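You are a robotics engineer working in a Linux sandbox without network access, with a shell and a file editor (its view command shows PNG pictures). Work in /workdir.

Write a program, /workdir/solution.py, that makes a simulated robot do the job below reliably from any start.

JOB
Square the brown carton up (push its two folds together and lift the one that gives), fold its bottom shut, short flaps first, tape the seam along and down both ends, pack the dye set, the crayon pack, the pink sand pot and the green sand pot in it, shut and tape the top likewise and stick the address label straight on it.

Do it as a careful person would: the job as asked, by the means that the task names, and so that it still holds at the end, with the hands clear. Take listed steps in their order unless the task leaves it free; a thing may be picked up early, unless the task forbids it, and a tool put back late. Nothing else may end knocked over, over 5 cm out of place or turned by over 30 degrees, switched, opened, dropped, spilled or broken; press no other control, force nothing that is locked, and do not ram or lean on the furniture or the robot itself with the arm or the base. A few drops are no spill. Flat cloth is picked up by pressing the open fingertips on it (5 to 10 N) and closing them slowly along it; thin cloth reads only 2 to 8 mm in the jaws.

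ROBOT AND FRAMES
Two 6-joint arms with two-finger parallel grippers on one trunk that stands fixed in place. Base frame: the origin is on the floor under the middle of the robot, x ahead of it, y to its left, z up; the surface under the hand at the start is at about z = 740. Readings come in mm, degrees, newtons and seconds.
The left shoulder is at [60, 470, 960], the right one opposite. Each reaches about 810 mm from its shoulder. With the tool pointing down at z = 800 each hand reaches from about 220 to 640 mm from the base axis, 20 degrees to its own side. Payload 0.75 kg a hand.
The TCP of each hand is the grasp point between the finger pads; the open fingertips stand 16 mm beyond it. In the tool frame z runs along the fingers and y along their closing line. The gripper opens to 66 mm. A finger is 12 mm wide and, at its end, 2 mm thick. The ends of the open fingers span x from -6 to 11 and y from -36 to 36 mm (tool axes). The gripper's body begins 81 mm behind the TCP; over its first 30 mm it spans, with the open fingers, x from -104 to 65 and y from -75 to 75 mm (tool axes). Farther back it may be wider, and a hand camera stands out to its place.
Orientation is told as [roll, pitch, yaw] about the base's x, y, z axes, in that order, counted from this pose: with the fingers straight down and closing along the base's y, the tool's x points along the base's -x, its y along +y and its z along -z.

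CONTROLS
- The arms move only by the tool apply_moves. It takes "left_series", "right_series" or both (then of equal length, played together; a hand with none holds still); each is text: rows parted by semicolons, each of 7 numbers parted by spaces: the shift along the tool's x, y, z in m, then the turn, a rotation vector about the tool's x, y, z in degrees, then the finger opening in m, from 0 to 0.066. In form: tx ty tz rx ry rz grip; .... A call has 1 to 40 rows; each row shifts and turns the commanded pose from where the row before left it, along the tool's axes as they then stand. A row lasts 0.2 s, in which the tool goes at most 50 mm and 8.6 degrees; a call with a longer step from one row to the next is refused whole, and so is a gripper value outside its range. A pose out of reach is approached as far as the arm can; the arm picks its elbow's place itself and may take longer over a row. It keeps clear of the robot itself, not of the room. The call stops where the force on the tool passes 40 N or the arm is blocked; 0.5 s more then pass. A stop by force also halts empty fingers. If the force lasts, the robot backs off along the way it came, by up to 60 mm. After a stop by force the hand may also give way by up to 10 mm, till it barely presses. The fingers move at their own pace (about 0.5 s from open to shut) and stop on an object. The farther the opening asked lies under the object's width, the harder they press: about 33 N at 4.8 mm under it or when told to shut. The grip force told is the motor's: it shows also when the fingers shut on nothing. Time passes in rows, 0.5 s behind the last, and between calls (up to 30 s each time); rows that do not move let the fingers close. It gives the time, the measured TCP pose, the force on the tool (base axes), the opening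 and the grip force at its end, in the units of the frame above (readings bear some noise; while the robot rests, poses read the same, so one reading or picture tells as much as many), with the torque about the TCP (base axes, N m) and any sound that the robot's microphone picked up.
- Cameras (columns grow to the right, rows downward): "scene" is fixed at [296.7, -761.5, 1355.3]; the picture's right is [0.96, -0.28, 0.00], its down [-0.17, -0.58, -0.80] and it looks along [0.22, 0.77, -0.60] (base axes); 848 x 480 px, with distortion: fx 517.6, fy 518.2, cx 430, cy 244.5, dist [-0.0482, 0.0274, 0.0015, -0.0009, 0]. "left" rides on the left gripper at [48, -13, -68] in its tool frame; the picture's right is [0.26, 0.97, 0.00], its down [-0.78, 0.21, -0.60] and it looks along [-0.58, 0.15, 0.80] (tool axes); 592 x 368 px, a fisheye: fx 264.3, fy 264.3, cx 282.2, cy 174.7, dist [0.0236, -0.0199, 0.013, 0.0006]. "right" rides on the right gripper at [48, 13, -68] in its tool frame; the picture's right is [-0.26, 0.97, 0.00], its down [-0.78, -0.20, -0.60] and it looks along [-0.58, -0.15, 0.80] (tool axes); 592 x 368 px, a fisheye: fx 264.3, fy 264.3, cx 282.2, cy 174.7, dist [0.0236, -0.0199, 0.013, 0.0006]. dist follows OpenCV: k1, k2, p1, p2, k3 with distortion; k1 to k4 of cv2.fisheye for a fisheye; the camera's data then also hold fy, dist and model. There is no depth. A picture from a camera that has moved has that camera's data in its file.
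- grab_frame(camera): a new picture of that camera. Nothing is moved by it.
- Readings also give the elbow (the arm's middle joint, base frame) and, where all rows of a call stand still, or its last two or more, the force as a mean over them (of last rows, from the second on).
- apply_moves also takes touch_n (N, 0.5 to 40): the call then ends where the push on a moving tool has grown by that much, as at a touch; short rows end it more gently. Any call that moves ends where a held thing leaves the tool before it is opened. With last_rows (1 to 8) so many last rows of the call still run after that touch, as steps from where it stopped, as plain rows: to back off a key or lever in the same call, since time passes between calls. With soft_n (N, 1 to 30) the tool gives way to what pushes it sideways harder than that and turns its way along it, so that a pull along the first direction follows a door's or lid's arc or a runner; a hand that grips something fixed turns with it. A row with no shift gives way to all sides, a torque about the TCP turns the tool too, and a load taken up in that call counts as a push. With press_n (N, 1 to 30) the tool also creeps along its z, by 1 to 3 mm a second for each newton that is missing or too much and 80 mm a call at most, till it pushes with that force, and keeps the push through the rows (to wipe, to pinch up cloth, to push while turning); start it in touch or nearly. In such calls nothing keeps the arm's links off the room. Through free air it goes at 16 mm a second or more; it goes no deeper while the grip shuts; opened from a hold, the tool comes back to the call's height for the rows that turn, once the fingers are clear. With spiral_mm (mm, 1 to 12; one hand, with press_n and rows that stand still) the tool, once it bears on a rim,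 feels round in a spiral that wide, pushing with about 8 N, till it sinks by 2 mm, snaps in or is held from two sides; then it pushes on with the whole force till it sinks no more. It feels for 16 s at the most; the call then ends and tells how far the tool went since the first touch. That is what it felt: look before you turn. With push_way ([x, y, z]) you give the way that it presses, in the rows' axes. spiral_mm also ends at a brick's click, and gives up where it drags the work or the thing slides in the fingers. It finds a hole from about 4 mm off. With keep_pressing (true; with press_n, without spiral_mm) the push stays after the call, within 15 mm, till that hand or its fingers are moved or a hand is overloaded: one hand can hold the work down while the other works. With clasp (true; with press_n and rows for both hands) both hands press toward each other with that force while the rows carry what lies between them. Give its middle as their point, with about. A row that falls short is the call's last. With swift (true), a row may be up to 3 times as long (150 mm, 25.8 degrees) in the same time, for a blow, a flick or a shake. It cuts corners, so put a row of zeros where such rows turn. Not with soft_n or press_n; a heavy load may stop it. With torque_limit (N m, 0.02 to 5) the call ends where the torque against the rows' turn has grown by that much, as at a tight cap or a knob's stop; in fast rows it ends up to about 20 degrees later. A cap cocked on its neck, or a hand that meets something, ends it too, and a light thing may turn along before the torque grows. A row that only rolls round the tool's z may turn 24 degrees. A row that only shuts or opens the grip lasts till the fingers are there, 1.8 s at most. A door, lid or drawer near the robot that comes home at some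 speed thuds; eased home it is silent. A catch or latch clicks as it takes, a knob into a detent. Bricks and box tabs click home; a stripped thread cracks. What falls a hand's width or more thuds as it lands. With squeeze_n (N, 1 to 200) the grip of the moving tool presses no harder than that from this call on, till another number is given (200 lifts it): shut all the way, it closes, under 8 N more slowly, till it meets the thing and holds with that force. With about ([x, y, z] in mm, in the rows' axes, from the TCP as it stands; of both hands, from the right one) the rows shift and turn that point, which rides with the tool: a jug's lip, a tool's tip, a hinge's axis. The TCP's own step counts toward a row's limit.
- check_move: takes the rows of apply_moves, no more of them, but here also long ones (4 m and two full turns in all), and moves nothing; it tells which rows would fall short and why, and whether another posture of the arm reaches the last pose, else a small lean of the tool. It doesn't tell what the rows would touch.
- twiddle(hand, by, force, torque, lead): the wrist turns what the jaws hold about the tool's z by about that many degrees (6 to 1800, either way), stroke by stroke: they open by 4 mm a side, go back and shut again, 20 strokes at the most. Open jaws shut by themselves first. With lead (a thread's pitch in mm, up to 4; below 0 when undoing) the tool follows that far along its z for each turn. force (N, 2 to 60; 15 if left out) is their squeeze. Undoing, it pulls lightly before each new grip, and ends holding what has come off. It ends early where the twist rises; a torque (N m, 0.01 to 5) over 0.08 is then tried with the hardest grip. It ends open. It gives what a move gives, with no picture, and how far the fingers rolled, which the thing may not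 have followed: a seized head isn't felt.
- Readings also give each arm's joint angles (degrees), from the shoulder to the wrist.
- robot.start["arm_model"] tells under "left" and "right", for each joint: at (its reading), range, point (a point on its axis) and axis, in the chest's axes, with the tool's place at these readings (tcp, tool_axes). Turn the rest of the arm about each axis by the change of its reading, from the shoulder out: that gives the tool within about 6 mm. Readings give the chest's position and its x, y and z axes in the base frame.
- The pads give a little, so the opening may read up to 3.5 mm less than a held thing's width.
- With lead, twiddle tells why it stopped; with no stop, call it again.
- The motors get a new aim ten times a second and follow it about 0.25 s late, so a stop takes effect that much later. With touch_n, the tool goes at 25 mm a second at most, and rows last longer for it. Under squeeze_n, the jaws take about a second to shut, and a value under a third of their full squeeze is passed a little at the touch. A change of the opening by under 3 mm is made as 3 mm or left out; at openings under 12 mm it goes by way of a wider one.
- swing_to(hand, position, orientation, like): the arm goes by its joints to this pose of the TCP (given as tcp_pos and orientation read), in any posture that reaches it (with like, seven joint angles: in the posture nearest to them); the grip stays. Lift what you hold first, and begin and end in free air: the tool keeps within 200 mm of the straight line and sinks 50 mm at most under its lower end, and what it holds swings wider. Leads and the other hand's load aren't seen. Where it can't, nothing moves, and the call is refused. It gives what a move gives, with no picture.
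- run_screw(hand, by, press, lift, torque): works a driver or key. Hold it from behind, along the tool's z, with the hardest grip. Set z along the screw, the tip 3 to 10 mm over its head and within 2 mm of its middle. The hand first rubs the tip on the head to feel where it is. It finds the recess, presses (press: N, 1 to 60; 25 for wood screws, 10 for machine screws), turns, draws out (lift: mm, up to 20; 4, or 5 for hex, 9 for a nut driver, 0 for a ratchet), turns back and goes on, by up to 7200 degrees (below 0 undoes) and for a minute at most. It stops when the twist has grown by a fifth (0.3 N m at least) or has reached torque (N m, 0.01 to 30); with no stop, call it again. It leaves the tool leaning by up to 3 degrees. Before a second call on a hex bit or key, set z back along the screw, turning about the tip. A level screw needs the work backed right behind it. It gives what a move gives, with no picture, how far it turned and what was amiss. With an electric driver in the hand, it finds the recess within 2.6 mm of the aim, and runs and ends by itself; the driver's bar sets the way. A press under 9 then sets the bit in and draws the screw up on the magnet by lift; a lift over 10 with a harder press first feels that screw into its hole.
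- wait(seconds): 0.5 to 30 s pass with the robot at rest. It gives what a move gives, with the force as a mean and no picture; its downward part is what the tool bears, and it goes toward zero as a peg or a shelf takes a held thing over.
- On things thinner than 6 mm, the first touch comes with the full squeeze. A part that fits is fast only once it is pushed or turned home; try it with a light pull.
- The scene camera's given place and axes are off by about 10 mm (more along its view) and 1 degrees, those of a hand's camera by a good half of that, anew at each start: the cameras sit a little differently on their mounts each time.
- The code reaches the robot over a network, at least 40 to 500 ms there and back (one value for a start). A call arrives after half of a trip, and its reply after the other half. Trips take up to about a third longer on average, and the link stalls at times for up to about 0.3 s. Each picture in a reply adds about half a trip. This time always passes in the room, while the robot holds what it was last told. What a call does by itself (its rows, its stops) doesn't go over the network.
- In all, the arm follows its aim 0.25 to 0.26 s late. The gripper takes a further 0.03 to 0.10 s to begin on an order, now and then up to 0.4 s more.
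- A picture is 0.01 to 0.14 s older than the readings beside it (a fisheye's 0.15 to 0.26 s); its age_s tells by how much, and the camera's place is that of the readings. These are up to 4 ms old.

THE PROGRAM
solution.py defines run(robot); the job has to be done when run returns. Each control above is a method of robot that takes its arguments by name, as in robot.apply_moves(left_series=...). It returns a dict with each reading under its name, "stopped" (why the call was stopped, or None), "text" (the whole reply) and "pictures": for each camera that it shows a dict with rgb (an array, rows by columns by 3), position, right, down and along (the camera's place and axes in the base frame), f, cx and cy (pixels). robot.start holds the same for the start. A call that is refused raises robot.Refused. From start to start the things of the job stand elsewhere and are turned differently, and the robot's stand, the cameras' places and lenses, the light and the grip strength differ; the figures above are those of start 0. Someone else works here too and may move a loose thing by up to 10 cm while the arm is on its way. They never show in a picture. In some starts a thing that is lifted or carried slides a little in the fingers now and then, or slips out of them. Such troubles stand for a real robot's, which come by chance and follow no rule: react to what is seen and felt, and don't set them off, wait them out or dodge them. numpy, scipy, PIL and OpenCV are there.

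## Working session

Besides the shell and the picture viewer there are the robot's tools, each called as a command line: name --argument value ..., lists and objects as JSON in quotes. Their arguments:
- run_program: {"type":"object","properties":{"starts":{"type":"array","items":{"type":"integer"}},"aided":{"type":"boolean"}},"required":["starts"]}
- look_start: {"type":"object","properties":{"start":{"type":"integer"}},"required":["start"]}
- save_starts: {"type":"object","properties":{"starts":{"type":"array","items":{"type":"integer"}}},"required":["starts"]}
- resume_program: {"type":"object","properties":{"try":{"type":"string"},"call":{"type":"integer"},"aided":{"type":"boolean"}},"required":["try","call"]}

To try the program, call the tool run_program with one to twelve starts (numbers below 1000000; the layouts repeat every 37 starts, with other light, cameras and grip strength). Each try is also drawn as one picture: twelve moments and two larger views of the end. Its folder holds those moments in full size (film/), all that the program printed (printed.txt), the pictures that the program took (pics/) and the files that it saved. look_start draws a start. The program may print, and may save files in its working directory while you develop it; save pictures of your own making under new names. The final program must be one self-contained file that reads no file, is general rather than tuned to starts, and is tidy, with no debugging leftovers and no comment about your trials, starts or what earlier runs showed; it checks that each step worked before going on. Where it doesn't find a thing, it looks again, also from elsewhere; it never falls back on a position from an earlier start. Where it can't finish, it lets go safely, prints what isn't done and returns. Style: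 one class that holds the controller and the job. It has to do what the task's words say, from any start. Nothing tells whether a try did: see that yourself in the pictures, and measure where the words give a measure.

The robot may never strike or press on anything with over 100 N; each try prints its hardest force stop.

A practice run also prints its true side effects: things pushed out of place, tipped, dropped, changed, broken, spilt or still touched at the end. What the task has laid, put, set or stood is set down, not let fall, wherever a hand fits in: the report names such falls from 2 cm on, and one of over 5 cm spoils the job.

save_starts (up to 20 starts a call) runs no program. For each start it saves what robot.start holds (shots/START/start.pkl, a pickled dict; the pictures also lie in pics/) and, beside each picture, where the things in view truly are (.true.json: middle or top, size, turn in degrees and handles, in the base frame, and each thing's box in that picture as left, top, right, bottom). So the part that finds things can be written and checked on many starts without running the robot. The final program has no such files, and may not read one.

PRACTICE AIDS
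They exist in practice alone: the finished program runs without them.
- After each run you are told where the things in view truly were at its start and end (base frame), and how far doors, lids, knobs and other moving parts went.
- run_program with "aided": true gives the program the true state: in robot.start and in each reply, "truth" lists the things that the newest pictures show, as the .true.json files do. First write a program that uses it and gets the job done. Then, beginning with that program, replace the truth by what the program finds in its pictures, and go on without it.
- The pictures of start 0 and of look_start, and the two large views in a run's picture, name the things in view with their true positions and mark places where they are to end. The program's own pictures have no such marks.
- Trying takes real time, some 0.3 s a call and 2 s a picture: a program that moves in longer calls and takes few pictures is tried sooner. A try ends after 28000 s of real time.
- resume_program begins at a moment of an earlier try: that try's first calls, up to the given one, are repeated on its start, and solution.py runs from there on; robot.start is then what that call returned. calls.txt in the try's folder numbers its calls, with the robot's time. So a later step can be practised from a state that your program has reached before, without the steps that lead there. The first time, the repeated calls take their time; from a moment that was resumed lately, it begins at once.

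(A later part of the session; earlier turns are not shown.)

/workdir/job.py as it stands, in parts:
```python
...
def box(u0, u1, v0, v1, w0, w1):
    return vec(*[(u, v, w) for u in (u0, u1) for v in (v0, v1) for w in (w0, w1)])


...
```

View /workdir/v/e1.png

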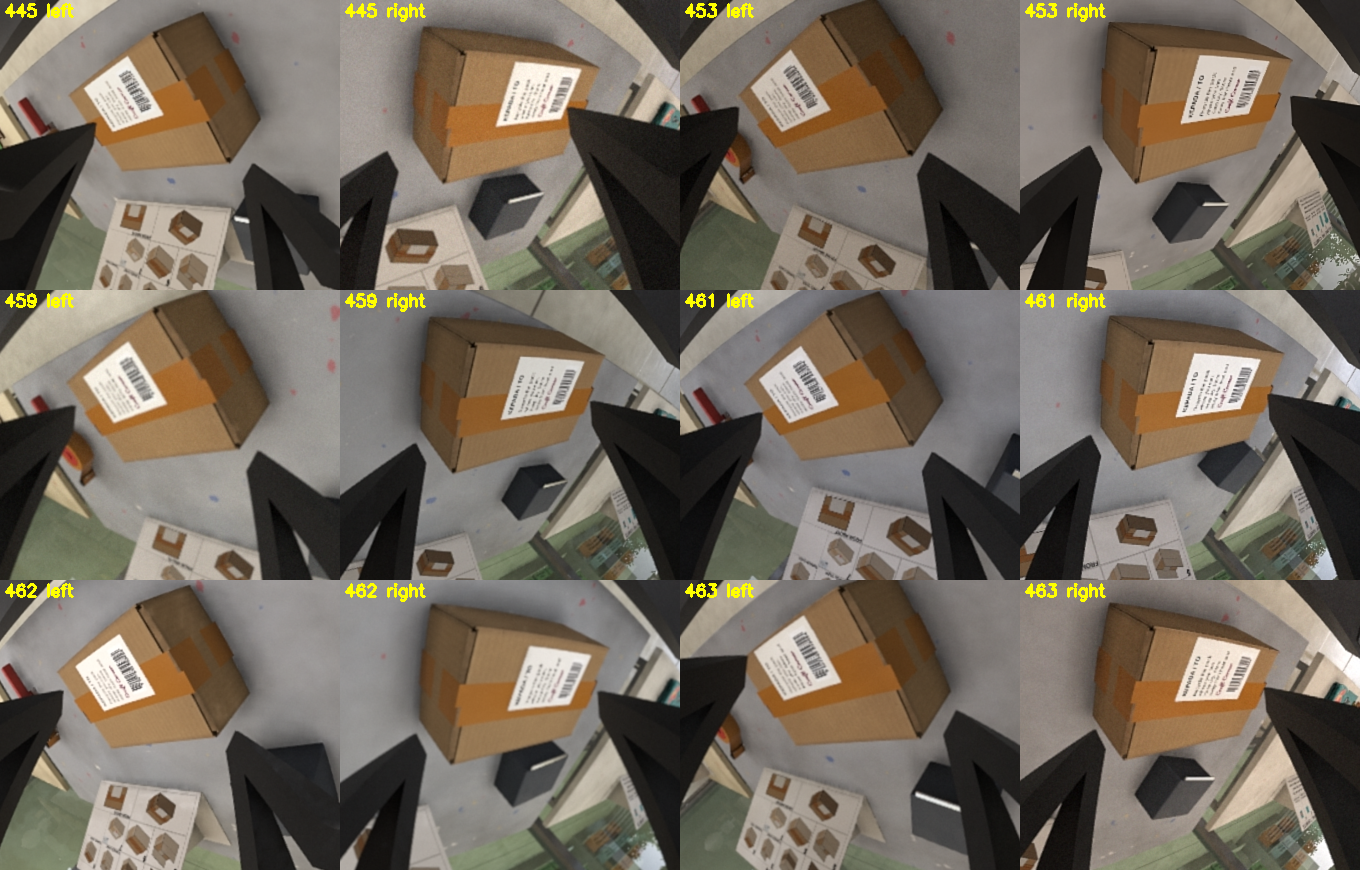

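View /workdir/v/e2.png

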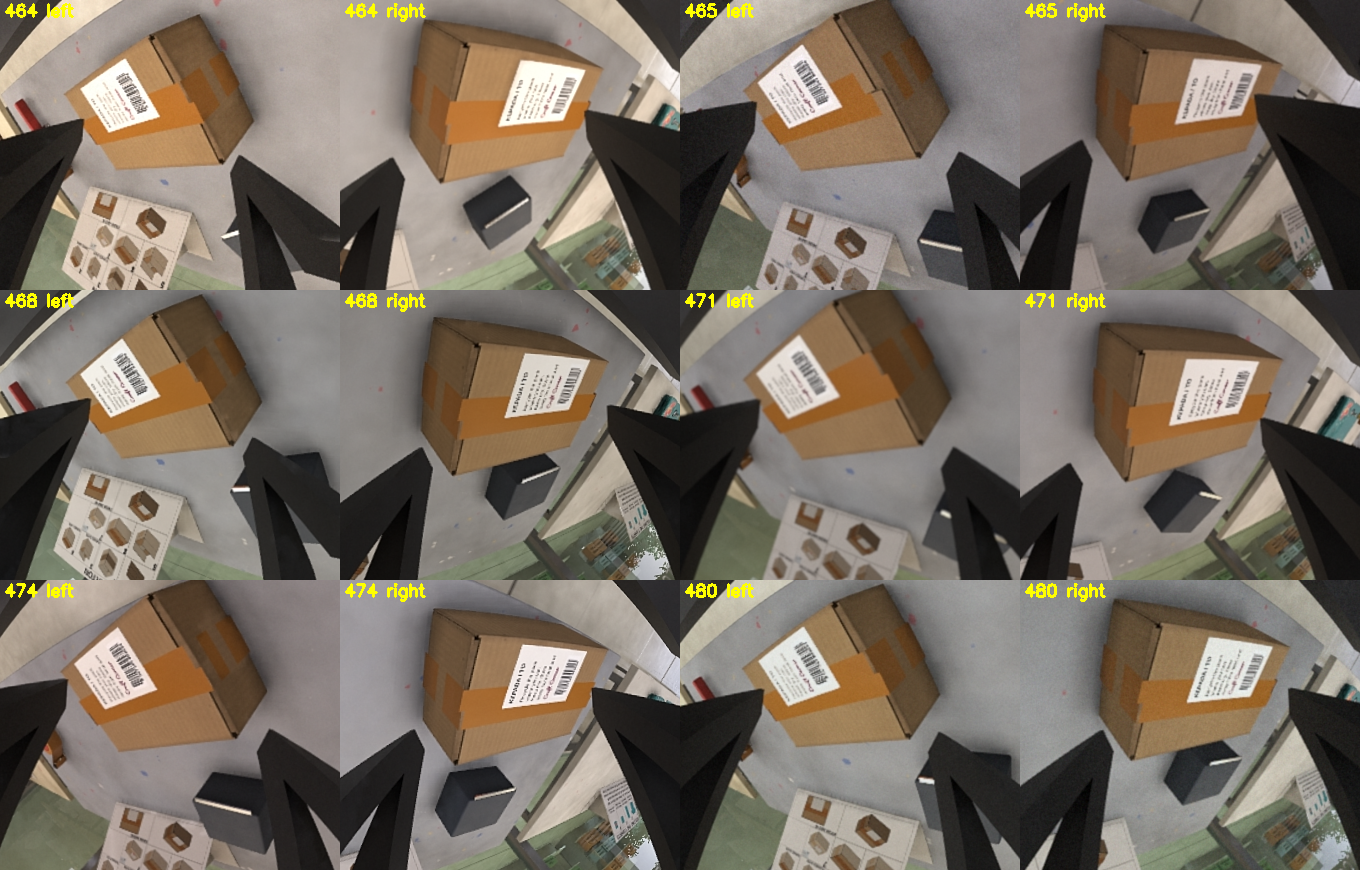

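View /workdir/v/p.png

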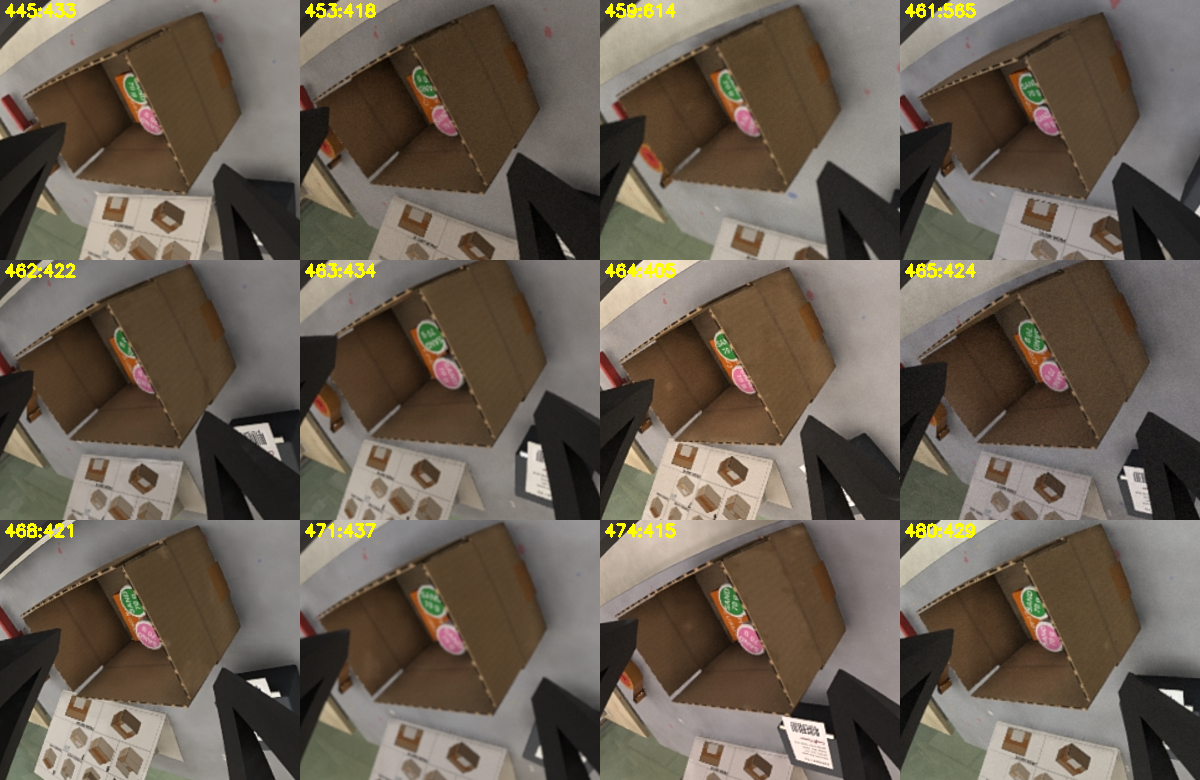

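```bash
cd /workdir && python3 - <<'E'
import glob,cv2,numpy as np
rows=[]
for s in (461,465):
    d=f'runs/111_start{s}/pics/'; ims=[]
    for h in('left','right'):
        f=max(glob.glob(d+f'*_{h}.png'),key=lambda p:int(p.split('/')[-1].split('_')[0])); im=cv2.imread(f)[0:200,170:410]
        im=cv2.resize(im,None,fx=3,fy=3,interpolation=cv2.INTER_CUBIC); im=np.clip(im*1.35,0,255).astype('uint8'); cv2.putText(im,f'{s} {h}',(4,22),0,.8,(0,255,255),2); ims.append(im)
    rows.append(np.hstack(ims))
cv2.imwrite('v/z.png',np.vstack(rows))
E
ls runs/111_start461 runs/111_start461/film | head -50; cat runs/111_start461/printed.txt; for s in 445 453 459 462 463 464 465 468 471 474 480; do echo "== $s"; cat runs/111_start$s/printed.txt | cut -c1-200; done
```

```text
runs/111_start461:
calls.txt
film
film.png
pics
printed.txt
solution.py

runs/111_start461/film:
00_0s.png
01_66s.png
02_105s.png
03_177s.png
04_246s.png
05_392s.png
06_546s.png
07_794s.png
08_929s.png
09_1148s.png
10_1350s.png
11_1610s.png
That didn't work: stopped in row 6 (left hand): the held thing left the tool; the commanded pose is now the measured one
That didn't work: the tape doesn't run
That didn't work: stopped in row 26 (right hand): the held thing left the tool; the commanded pose is now the measured one
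The carton is packed, taped and labelled.
== 445
That didn't work: the fold doesn't give
The carton is packed, taped and labelled.
== 453
That didn't work: stopped in row 3 (right hand): the held thing left the tool; the commanded pose is now the measured one
The carton is packed, taped and labelled.
== 459
That didn't work: the fold doesn't give
That didn't work: the fold doesn't give
That didn't work: the fold doesn't give
That didn't work: the fold doesn't give
That didn't work: the fold doesn't give
That didn't work: the carton doesn't open
That didn't work: the carton isn't where and as it should be
That didn't work: the fold doesn't give
The carton is packed, taped and labelled.
== 462
The carton is packed, taped and labelled.
== 463
The carton is packed, taped and labelled.
== 464
The carton is packed, taped and labelled.
== 465
The carton is packed, taped and labelled.
== 468
The carton is packed, taped and labelled.
== 471
That didn't work: the dye set sits badly in the fingers
That didn't work: stopped in row 5 (right hand): the held thing left the tool; the commanded pose is now the measured one
The carton is packed, taped and labelled.
== 474
The carton is packed, taped and labelled.
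== 480
The carton is packed, taped and labelled.
```

View /workdir/v/z.png

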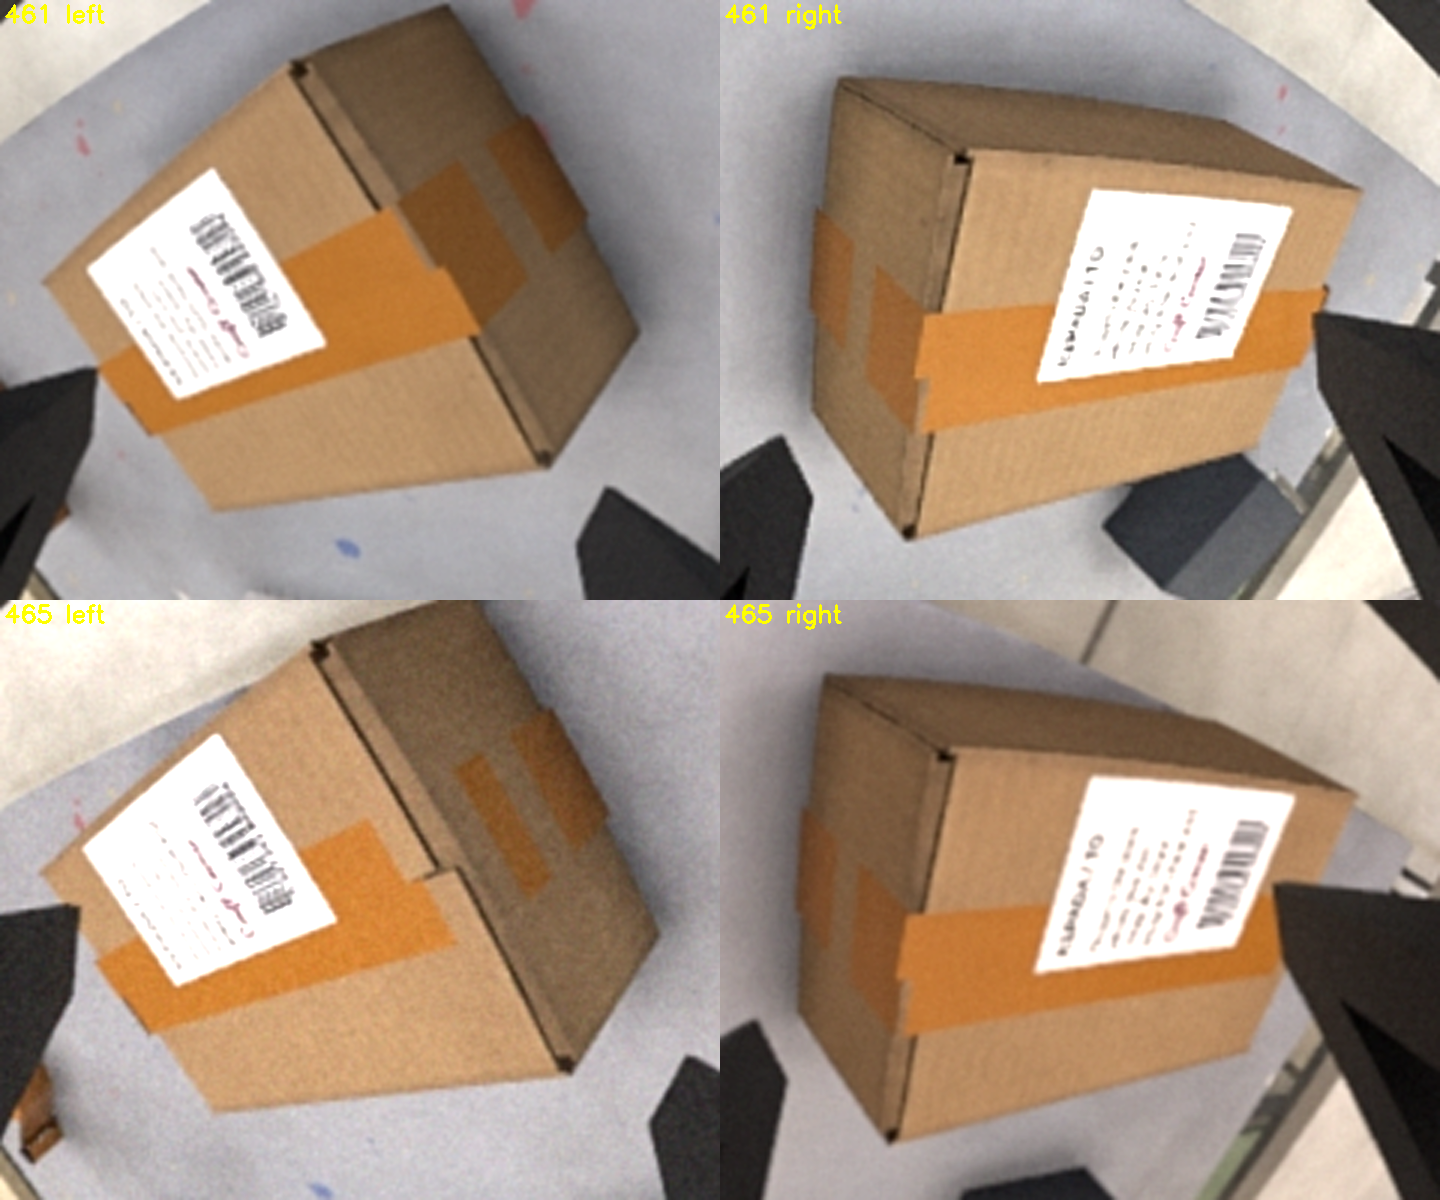

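```bash
cd /workdir && cat > zoom.py <<'E'
import sys,glob,cv2,numpy as np
run,out=sys.argv[1],sys.argv[2]
rows=[]
for s in sys.argv[3:]:
    d=f'runs/{run}_start{s}/pics/'; ims=[]
    for h,box in(('left',(0,190,240,410)),('right',(20,210,170,340))):
        f=max(glob.glob(d+f'*_{h}.png'),key=lambda p:int(p.split('/')[-1].split('_')[0])); im=cv2.imread(f)[box[0]:box[1],box[2]:box[3]]
        im=cv2.resize(im,None,fx=1.5,fy=1.5,interpolation=cv2.INTER_CUBIC); im=np.clip(im*1.4,0,255).astype('uint8'); cv2.putText(im,f'{s} {h}',(4,18),0,.6,(0,255,255),2); ims.append(im)
    rows.append(np.hstack(ims))
rows+=[rows[0]*0]*(-len(rows)%3)
cv2.imwrite(out,np.vstack([np.hstack(rows[i:i+3]) for i in range(0,len(rows),3)]))
E
python3 zoom.py 111 v/z1.png 445 453 459 461 462 463 464 465 468 471 474 480; ls src; wc -l src/*.py; grep -n "def " src/*tape* 2>/dev/null
```

```text
a_head.py
b_geom.py
c_init.py
d_arm.py
e_sight.py
f_find.py
g_carton.py
h_tape.py
i_pack.py
j_job.py
   42 src/a_head.py
  209 src/b_geom.py
   18 src/c_init.py
  266 src/d_arm.py
   96 src/e_sight.py
  154 src/f_find.py
  238 src/g_carton.py
  234 src/h_tape.py
  312 src/i_pack.py
  171 src/j_job.py
 1740 total
4:    def over_gun(self, gun, lift=140, back=75, tilt=5, grip=66):
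8:    def slide_gun(self, gun):
14:        def route(count, cant, aside, u, tilt, side):
28:        def worth(how):
47:    def recover_gun(self):
59:    def find_gun(self):
66:    def take_gun(self):
81:    def check_gun(self):
84:    def sight_gun(self):
93:    def put_gun(self):
109:    def leave_gun(self):
118:    def restore_gun(self):
128:    def gun_at(self, u, z, pitch, push=O, v=0):
135:    def dab(self, u, z, pitch, way):
145:    def top_pitch(self, u, rim):
153:    def tape_half(self, rim):
187:    def spin_carton(self, rim):
189:        def both(yaw, side, off, z, push=0, shift=O):
214:    def lay_strip(self, side):
229:    def tape(self, side):
```

View /workdir/v/z1.png

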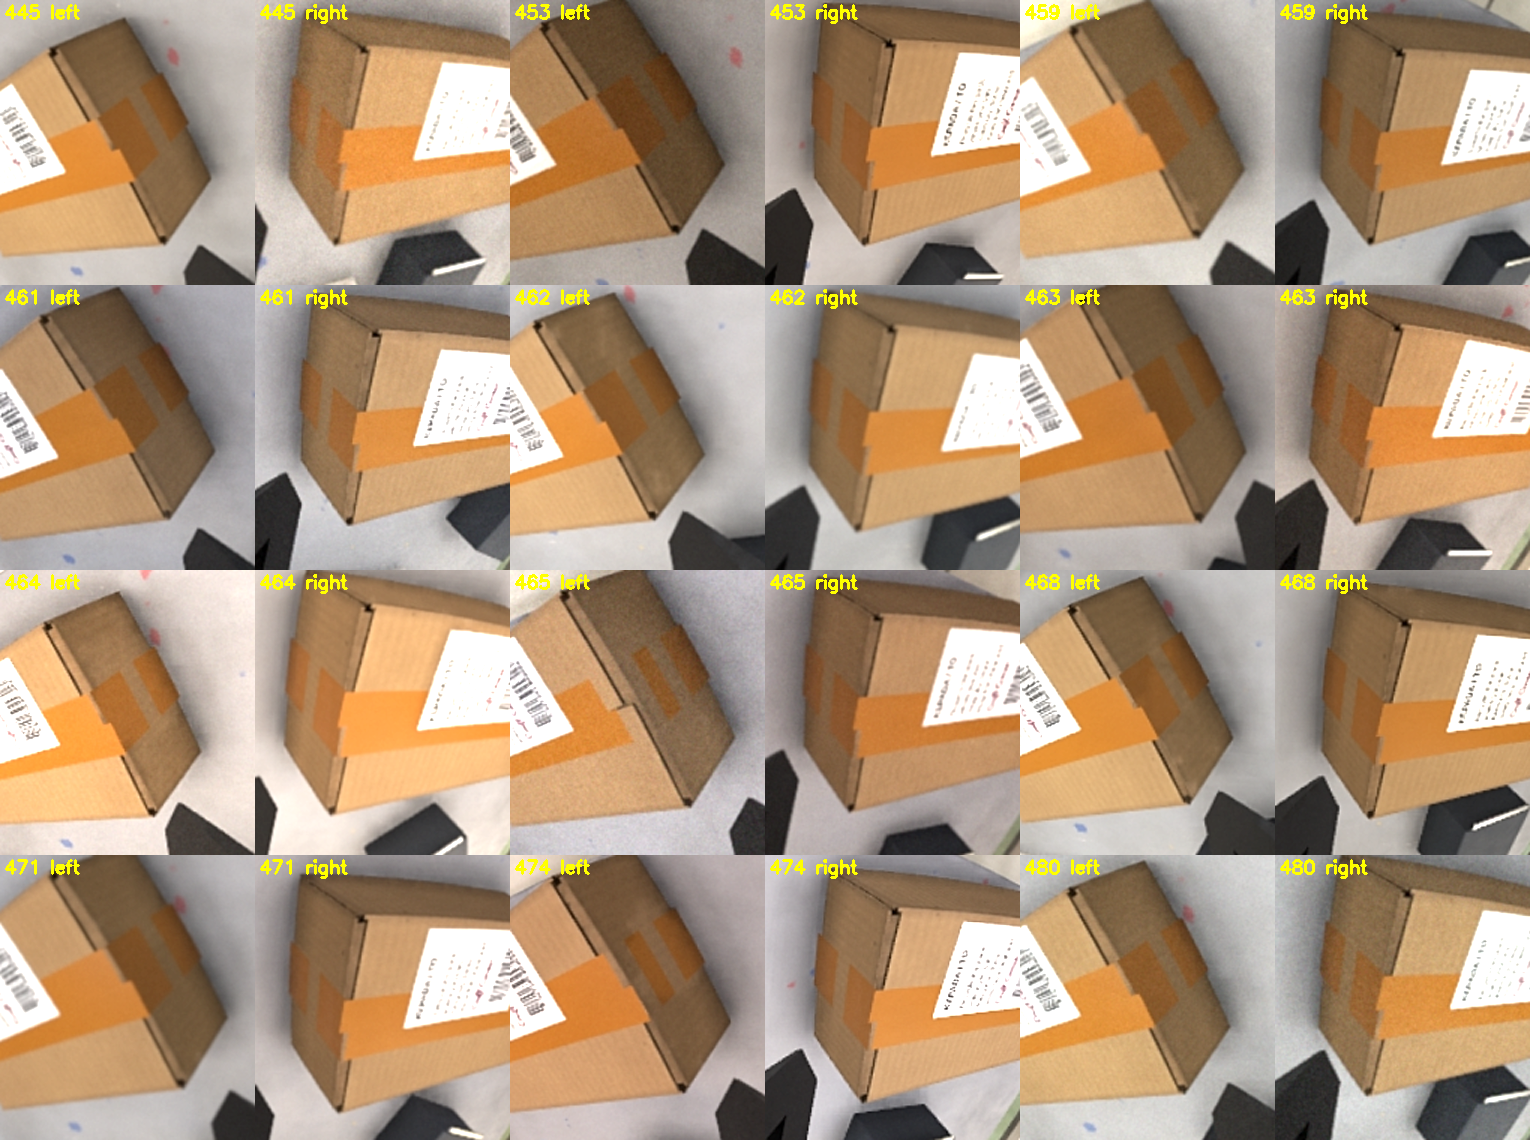

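```bash
cd /workdir && sed -n 60,234p src/h_tape.py; cat src/j_job.py
```

```text
        for _ in range(5):
            self.recover_gun()
            if self.hover("right", "tape gun", self.over_gun, 900):
                return self.things["tape gun"]
        raise RuntimeError("the tape gun doesn't keep its place")

    def take_gun(self):
        """Takes the tape gun by its handle and lifts it a little, so that the butt comes to rest against the hand."""
        gun = self.find_gun()
        self.gun_home, above = self.gun_home or gun, self.over_gun(gun, 70, 0, 28, 46)
        del self.things["tape gun"]
        self.fly(right=above, bend=1 if self.solve("right", above["p"], above["R"], bend=-1) is None else -1)
        self.go("right", self.over_gun(gun, 0, 0, 28, 46), step=18)
        self.ease_off("right")
        self.go("right", goal(grip=0), hold=1)
        self.check_gun()
        self.lever["right"] = GUN_AXES @ ROLLER
        self.go("right", goal(self.want("right") + 30 * Z, push=3 * Z),
                goal(self.want("right") + 65 * Z, lean(heading(gun["yaw"]), 37)), step=12)
        self.check_gun()

    def check_gun(self):
        self.check(18 < self.opening("right") < 24.5, "the tape gun doesn't sit in the fingers")

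    def sight_gun(self):
        """Measures with the left hand's camera where the roller sits in the right hand's grip."""
        self.check_gun()
        p, R = self.pose("right")
        roller, share, _ = self.fit([self.look("left")], "tape", lambda *roller: [
            p + (part + roller) @ (R @ GUN_AXES).T for part in TAPE], ROLLER, (0, 2, 2))
        self.check(share > .3 and all(abs(roller - ROLLER) < (1, 16, 32)), "the tape gun has slid in the fingers")
        self.lever["right"] = GUN_AXES @ roller

    def put_gun(self):
        """Carries the tape gun back the way it came and lays it where it belongs, drawing it backward in case it droops."""
        G = turn(self.gun_home["yaw"] * Z)
        R, back = G @ GUN_AXES.T, -G[:, 0]
        p = self.gun_home["p"] + G @ vec(-42, -17, 11)
        if "right" in self.unsure:
            self.take_aim("right")
        while self.trail:
            self.fly(right=self.trail.pop(), bend=-1, step=25, spin=5)
            self.check(self.holds("right"), "the tape gun has slipped out")
        self.fly(right=goal(p + 70 * Z - 20 * back, R, push=3 * Z), bend=0, step=25, spin=5)
        self.go("right", goal(p + 40 * Z - 8 * back), step=15)
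        self.set_down("right", p)
        self.check(self.holds("right"), "the tape gun has slipped out")
        self.things["tape gun"] = self.gun_home

    def leave_gun(self):
        """Puts the tape gun down if the hand still has it, and takes the hand up."""
        for _ in range(2):
            if self.holds("right") and self.attempt(self.put_gun):
                break
        self.go("right", goal(grip=46, push=O), hold=1)
        self.lever["right"], self.trail = O, []
        self.fly(right=self.raised("right", self.state["right"], 900), bend=0)

    def restore_gun(self):
        """Sees to it that the tape gun lies as it lay."""
        for _ in range(4):
            gun = self.find_gun()
            if size(gun["p"] - self.gun_home["p"]) < 25 and abs(wrap(gun["yaw"] - self.gun_home["yaw"])) < 15:
                return
            self.persist(self.take_gun, 3)
            self.leave_gun()
        raise RuntimeError("the tape gun isn't back in its place")

    def gun_at(self, u, z, pitch, push=O, v=0):
        """A waypoint with the roller's axis level over the seam's line and the gun pitched down from a."""
        along, side = cos(pitch) * self.a - sin(pitch) * Z, np.cross(self.a, Z)
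        skew = np.degrees((GUN_AXES.T @ self.lever["right"] - ROLLER)[2] / ROLLER[0])
        R = np.column_stack([along, np.cross(side, along), side]) @ turn(np.clip(skew, -4, 7) * Y) @ GUN_AXES.T
        return goal(self.spot(u, v, z) - R @ self.lever["right"], R, push=push + 2 * Z)

    def dab(self, u, z, pitch, way):
        """Presses the roller on harder and harder till the tape is heard to take. Gives how far in it was aimed."""
        self.heard = ""
        for depth in range(0, 28, 3):
            self.go("right", self.gun_at(u + depth * way @ self.a, z + depth * way[2], pitch, min(depth, 4) * way), step=4)
            if "rip" in self.heard:
                break
        self.check("rip" in self.heard, "the tape doesn't take")
        return depth

    def top_pitch(self, u, rim):
        """The gun's pitch on the top: clear of the left hand, but with the wrist well bent."""
        for pitch in range(104 if u > 50 else 116, 90, -2):
            q = self.solve("right", *map(self.gun_at(u, rim + 12, pitch).get, "pR"), bend=1)
            if q is not None and q[4] > 24 and -110 < q[3] < 0:
                break
        return pitch

    def tape_half(self, rim):
        """Tapes the right end wall and the seam from there past its middle, while the left hand holds the carton."""
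        at, pitch = self.gun_at, self.top_pitch(99, rim)
        flat = turn((self.yaw + 180) * Z) @ GUN_AXES.T
        for pose in (goal(self.spot(200, 15, TABLE + 100) - flat @ self.lever["right"], flat, push=3 * Z), at(195, rim + 52, 153)):
            self.fly(right=pose, bend=-1, step=25, spin=5, hold=2)
            self.trail.append(pose)
            self.check_gun()
        self.sight_gun()
        self.move(goal(push=3 * self.a - 16 * Z), [at(170, rim - 26, 158), at(141, rim - 30, 158)], step=14)
        self.check_gun()
        self.check(self.lack("right") < 16, "the tape gun doesn't get beside the end wall")
        self.settle("right")
        self.dab(131, rim - 30, 158, -self.a)
        self.move(goal(push=-16 * Z), [at(150, rim - 25, 158), at(152, rim + 30, 150)], step=12)
        self.fly(right=at(130, rim + 42, pitch), spin=5)
        self.check_gun()
        self.go("right", at(99, rim + 36, pitch), at(99, rim + 22, pitch), step=8)
        self.settle("right")
        height = rim + 14 - self.dab(99, rim + 14, pitch, -Z)
        for u in (68, 40, 12, -18):
            self.heard, pitch = "", self.top_pitch(u, rim)
            self.go("right", at(u, height, pitch, -4 * Z, 3), step=6)
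            for _ in range(3):
                if "rip" not in self.heard:
                    height -= 2
                    self.go("right", *[at(u + back, height, pitch, -4 * Z, 3) for back in (35, 0)], step=6)
            self.check("rip" in self.heard, "the tape doesn't run")
        self.heard = ""
        self.go("right", at(-16, rim + 45, pitch), step=10)
        self.fly(right=at(-6, rim + 52, 154), bend=-1, spin=5)
        self.fly(right=at(205, rim + 70, 154), bend=-1, spin=5, hold=2)
        self.check("snap" in self.heard, "the tape isn't cut")

    def spin_carton(self, rim):
        """Turns the carton clockwise (or a little back) and onto its station, in strokes with opposite corners between the fingers."""
        def both(yaw, side, off, z, push=0, shift=O):
            out = heading(yaw + side * 45)
            corner = LONG * heading(yaw) + side * WIDE * heading(yaw + 90) + (off - 25) * out
            tips = {k: self.middle + shift + k * corner + z * Z for k in (-1, 1)}
            return [goal(p, turn(np.interp(p[0], (232, 265), (0, 18)) * out) @ lean(-k * out, 13), 66, -push * k * out)
                    for k, p in tips.items()]

        path = []
        while not path or self.yaw > SEAM + 2:
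            top, side = max((wrap(self.yaw + 35 * k + 120, 180) - 120, k) for k in (-1, 1))
            first, shift = top - 35 * side, self.station - self.middle
            last = first - min(self.yaw - SEAM, top + 141)
            if not path:
                self.fly(*both(first, side, 25, rim + 35), over=rim + 35)
            path = [both(yaw - 35 * side, side, 30, rim + 35) for yaw in (-100, -70, -45) if path and yaw < top]
            path += [both(first, side, 20, rim + 25), both(first, side, 18, rim - 28), both(first, side, 0, rim - 28, 4)]
            self.move(*zip(*path), step=14, spin=4)
            self.check(max(self.pose(h)[0][2] for h in HANDS) < rim - 12, "the carton's corners aren't between the fingers")
            path = [both(first + t * (last - first), side, 0, rim - 28, 4, min(2 * t, 1) * shift) for t in np.arange(1, 7) / 6]
            path += [both(last, side, 18, rim - 28, 0, shift), both(last, side, 22, rim + 30, 0, shift)]
            try:
                self.move(*zip(*path), step=14, spin=4)
            finally:
                self.set_carton(self.station, self.yaw + bearing(self.want("right") - self.want("left")) - top)

    def lay_strip(self, side):
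        """Sets the carton right on its station, holds it shut and tapes its right half."""
        rim = RIM[side]
        self.find_carton(side, 15)
        for leeway in (1, 1.2, 1.5):
            if abs(self.yaw - SEAM - 3) > 6 * leeway or size(self.middle - self.station - 4 * X) > 16 * leeway:
                self.spin_carton(rim)
                self.find_carton(side, 15)
        self.check(abs(self.yaw - SEAM) < 15, "the carton doesn't turn")
        self.hold_shut(rim)
        self.take_gun()
        self.tape_half(rim)
        self.leave_gun()
        self.go("left", goal(self.want("left") + 60 * Z, push=O), step=15)

    def tape(self, side):
        """Tapes the seam and both ends in two overlapping strips; for the second, the carton's other end counts as its right one."""
        for about in (0, 180):
            self.set_carton(self.middle, self.yaw + about)
            self.persist(lambda: self.lay_strip(side), 8, self.recover_gun)
            self.recover_gun()

    # ------------------------------------------------------------------ the job

    def check(self, good, trouble):
        if not good:
            raise RuntimeError(trouble)

    def attempt(self, action):
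        """Tells whether an action worked, and keeps its trouble if not."""
        try:
            action()
        except Exception as trouble:
            self.trouble = str(trouble)
            print(f"That didn't work: {trouble}")
            return False
        return True

    def persist(self, action, tries, look_again=None):
        """Tries an action till it works; after each failure the hands let go."""
        for left in reversed(range(tries)):
            if self.attempt(action):
                return
            self.check(left, self.trouble)
            self.let_go()
            if look_again:
                look_again()

    def let_go(self):
        """Puts the tape gun down, opens the fingers where they hold something and lifts both hands clear."""
        if self.lever["right"].any():
            self.leave_gun()
        self.move(*[goal(grip=min(self.opening(h) + 25, 66), push=O) for h in HANDS], hold=2)
        self.fly(*[self.raised(h, self.state[h], self.want(h)[2] + 40) for h in HANDS], bend=0, step=15)
        self.fly(*map(self.rest, HANDS), over=1020)

    def take_stock(self):
        """Calibrates the arms and finds everything on the table."""
        views = self.survey()
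        self.calibrate(views)
        self.balance(views)
        self.edges = self.table_edges(views)
        for name in LOOKS:
            if not self.locate(views, name):
                self.search("right" if name in ("tape gun", "flat carton") else "left", name)
        label, self.flat = self.things["label"], self.things.pop("flat carton")
        self.things["feeder"] = block(label["p"] + 26 * heading(label["yaw"] + 90), label["yaw"], (120, 118, 74))

    def fixtures(self):
        return [self.things[name] for name in ("label", "feeder", "tape gun")]

    def choose_station(self):
        """Where the carton is worked on, how far left of that it is packed, and where it lands for that. Gives the zones this takes."""
        def zone(u, v, length, width, swing=0):
            return block(self.spot(u, v, TABLE), SEAM + swing, (length, width, 99))

        def room(*zones):
            return min(18, *(gap(corners(b, 7), zones) for b in self.fixtures()))

        found = []
        for x, y in product(range(350, 411, 10), range(-50, 21, 10)):
            self.set_carton(vec(x, y), SEAM)
            above = [(vec(*g["p"][:2], 943) - d * self.a, g["R"], d) for g in map(self.stowed, GOODS) for d in range(0, 120, 10)]
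            aside = max((d + 10 for p, R, d in above if not self.reaches("left", p, R)), default=0)
            zones = [zone(0, 0, 280, 116, swing) for swing in (0, 45, 90, 135)]
            zones += [zone(30, 0, 400, 170), zone(-aside, 0, 240, 170), zone(-277, -24, 76, 68)]
            cost = abs(x - 378) / 4 + abs(y + 5) / 6 + max(self.edges[0] + 100 - x, 0) / 2 - 2 * room(*zones, zone(-220, 0, 30, 136))
            found.append((cost, x, y, aside, zones))
        _, x, y, self.aside, zones = min(found)
        self.station = vec(x, y, 0)
        self.set_carton(self.station, SEAM)
        self.open_carton = self.outline(-self.aside, RIM["open"], 14)
        self.landing = max((-self.aside, 0, 40, 80), key=lambda u: room(zone(u, 17, 526, 126)))
        return zones + [zone(self.landing, -11, 526, 66)]

    def squaring_ease(self, flat, obstacles):
        """How well the hands can square the carton up where it lies. The stiffer it proves, the more a short lever counts."""
        a, (x, y, _) = heading(flat["yaw"]), flat["p"]
        near, far = flat["p"] - 195 * a, flat["p"] + 197 * a
        room = min(gap(corners(b, 7), [flat]) for b in obstacles)
        lever = (flat["p"] - SHOULDER) @ heading(flat["yaw"] + 90)
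        return (min(self.ease("left", obstacles, goal(near, lean(a, 30), 66), goal(near + 11 * Z, lean(a, 52), 66)),
                    self.ease("right", obstacles, goal(far, lean(-a, 42), 66)), 4 * room - 8, 13)
                - max(abs(flat["yaw"] + 90) - 7, 0) - max(abs(x - 440) - 35, 0) / 4 - max(self.edges[0] + 110 - x, -190 - y, 0) / 4
                - self.stiffness * max(lever - 340, 0) / 8)

    def choose_place(self, obstacles):
        """Where the carton is squared up."""
        found = [(self.squaring_ease(self.flat, obstacles), -1, self.flat)]
        for x, y, yaw in product(range(380, 481, 20), range(-240, -39, 20), (-97, -90, -83)):
            place = block(vec(x, y, TABLE), yaw, self.flat["dims"])
            cost = size(place["p"] - self.flat["p"]) / 60 + abs(yaw + 90) / 7 + abs(x - 440) / 40 + 3
            found.append((self.squaring_ease(place, obstacles) - cost, len(found), place))
        return max(found)[2]

    def make_room(self):
        """Moves the goods out of the way of the carton and the hands."""
        flat = self.flat
        self.place = place = self.choose_place(self.fixtures())
        zones = [block(flat["p"] + t * (place["p"] - flat["p"]), flat["yaw"] + t * (place["yaw"] - flat["yaw"]), (380, 250, 99))
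                 for t in np.linspace(0, 1, 5)]
        zones += self.choose_station() + [{**place, "dims": vec(680, 110, 99)}]
        for _ in range(28):
            amiss = [name for name in GOODS if gap(corners(self.things[name], 4), zones[1:]) < 3
                     or self.packing_grip(name, self.things[name])[0] < 0]
            if not amiss:
                return
            self.clear(sorted(amiss, key=lambda name: 6 * ("pot" in name) - self.parking_grip(name, self.things[name])[0]), zones)
        raise RuntimeError("the goods don't get out of the way")

    def open_up(self):
        """Slides the flat carton to its place, opens it and stands it up."""
        self.set_carton(self.flat["p"] - 75 * heading(self.flat["yaw"]), self.flat["yaw"])
        for _ in range(12):
            self.slant = self.find_carton("lying", self.slant)
            self.flat = {**self.flat, "p": self.spot(75, 0, TABLE), "yaw": self.yaw}
            if self.slant > 20:
                self.stand_up(self.slant, np.minimum(self.station, 385) + 120 * heading(SEAM), SEAM)
                return
            if size(self.flat["p"] - self.place["p"]) > 15 or abs(self.yaw - self.place["yaw"]) > 4:
                self.drag(self.flat, self.place)
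                continue
            if not self.attempt(self.square_up):
                self.let_go()
                self.place = self.choose_place(self.others())
                self.stiffness += 1
            self.slant = 30
        raise RuntimeError("the carton doesn't open")

    def find_standing(self):
        self.slant = self.find_carton("standing", self.slant)

    def erect(self):
        """Opens the carton and stands it up, bottom up. If it slips on the way, it may have landed either way."""
        for _ in range(5):
            if not self.attempt(self.open_up):
                self.let_go()
            if self.attempt(self.find_standing):
                return
        raise RuntimeError("the carton doesn't stand")

    def fill(self):
        """Turns the carton over and packs it."""
        self.persist(self.lift_carton, 3)
        self.turn_over(self.station + self.landing * heading(SEAM))
        if self.landing + self.aside:
            self.shove("right", self.landing + self.aside)
        self.find_open()
        for name in STOWED:
            self.pack(name)
        del self.things["carton"]
        if self.aside:
            self.shove("left", self.aside)
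        self.find_carton("open")

    def steps(self):
        return [("finding the things", self.take_stock), ("making room", self.make_room), ("squaring the carton up", self.erect),
                ("folding the bottom", lambda: self.shut("bottom")), ("taping the bottom", lambda: self.tape("bottom")),
                ("packing", self.fill), ("folding the top", lambda: self.shut("top")), ("taping the top", lambda: self.tape("top")),
                ("putting the tape gun back", self.restore_gun), ("sticking the label on", self.label)]

    def work(self):
        """Does the steps in their order, as far as they succeed, and takes the hands away."""
        steps = self.steps()
        while steps and self.attempt(steps[0][1]):
            steps.pop(0)
        print("Not done: " + ", ".join(name for name, _ in steps) if steps else "The carton is packed, taped and labelled.")
        self.attempt(self.let_go)


def run(robot):
    Packer(robot).work()
```

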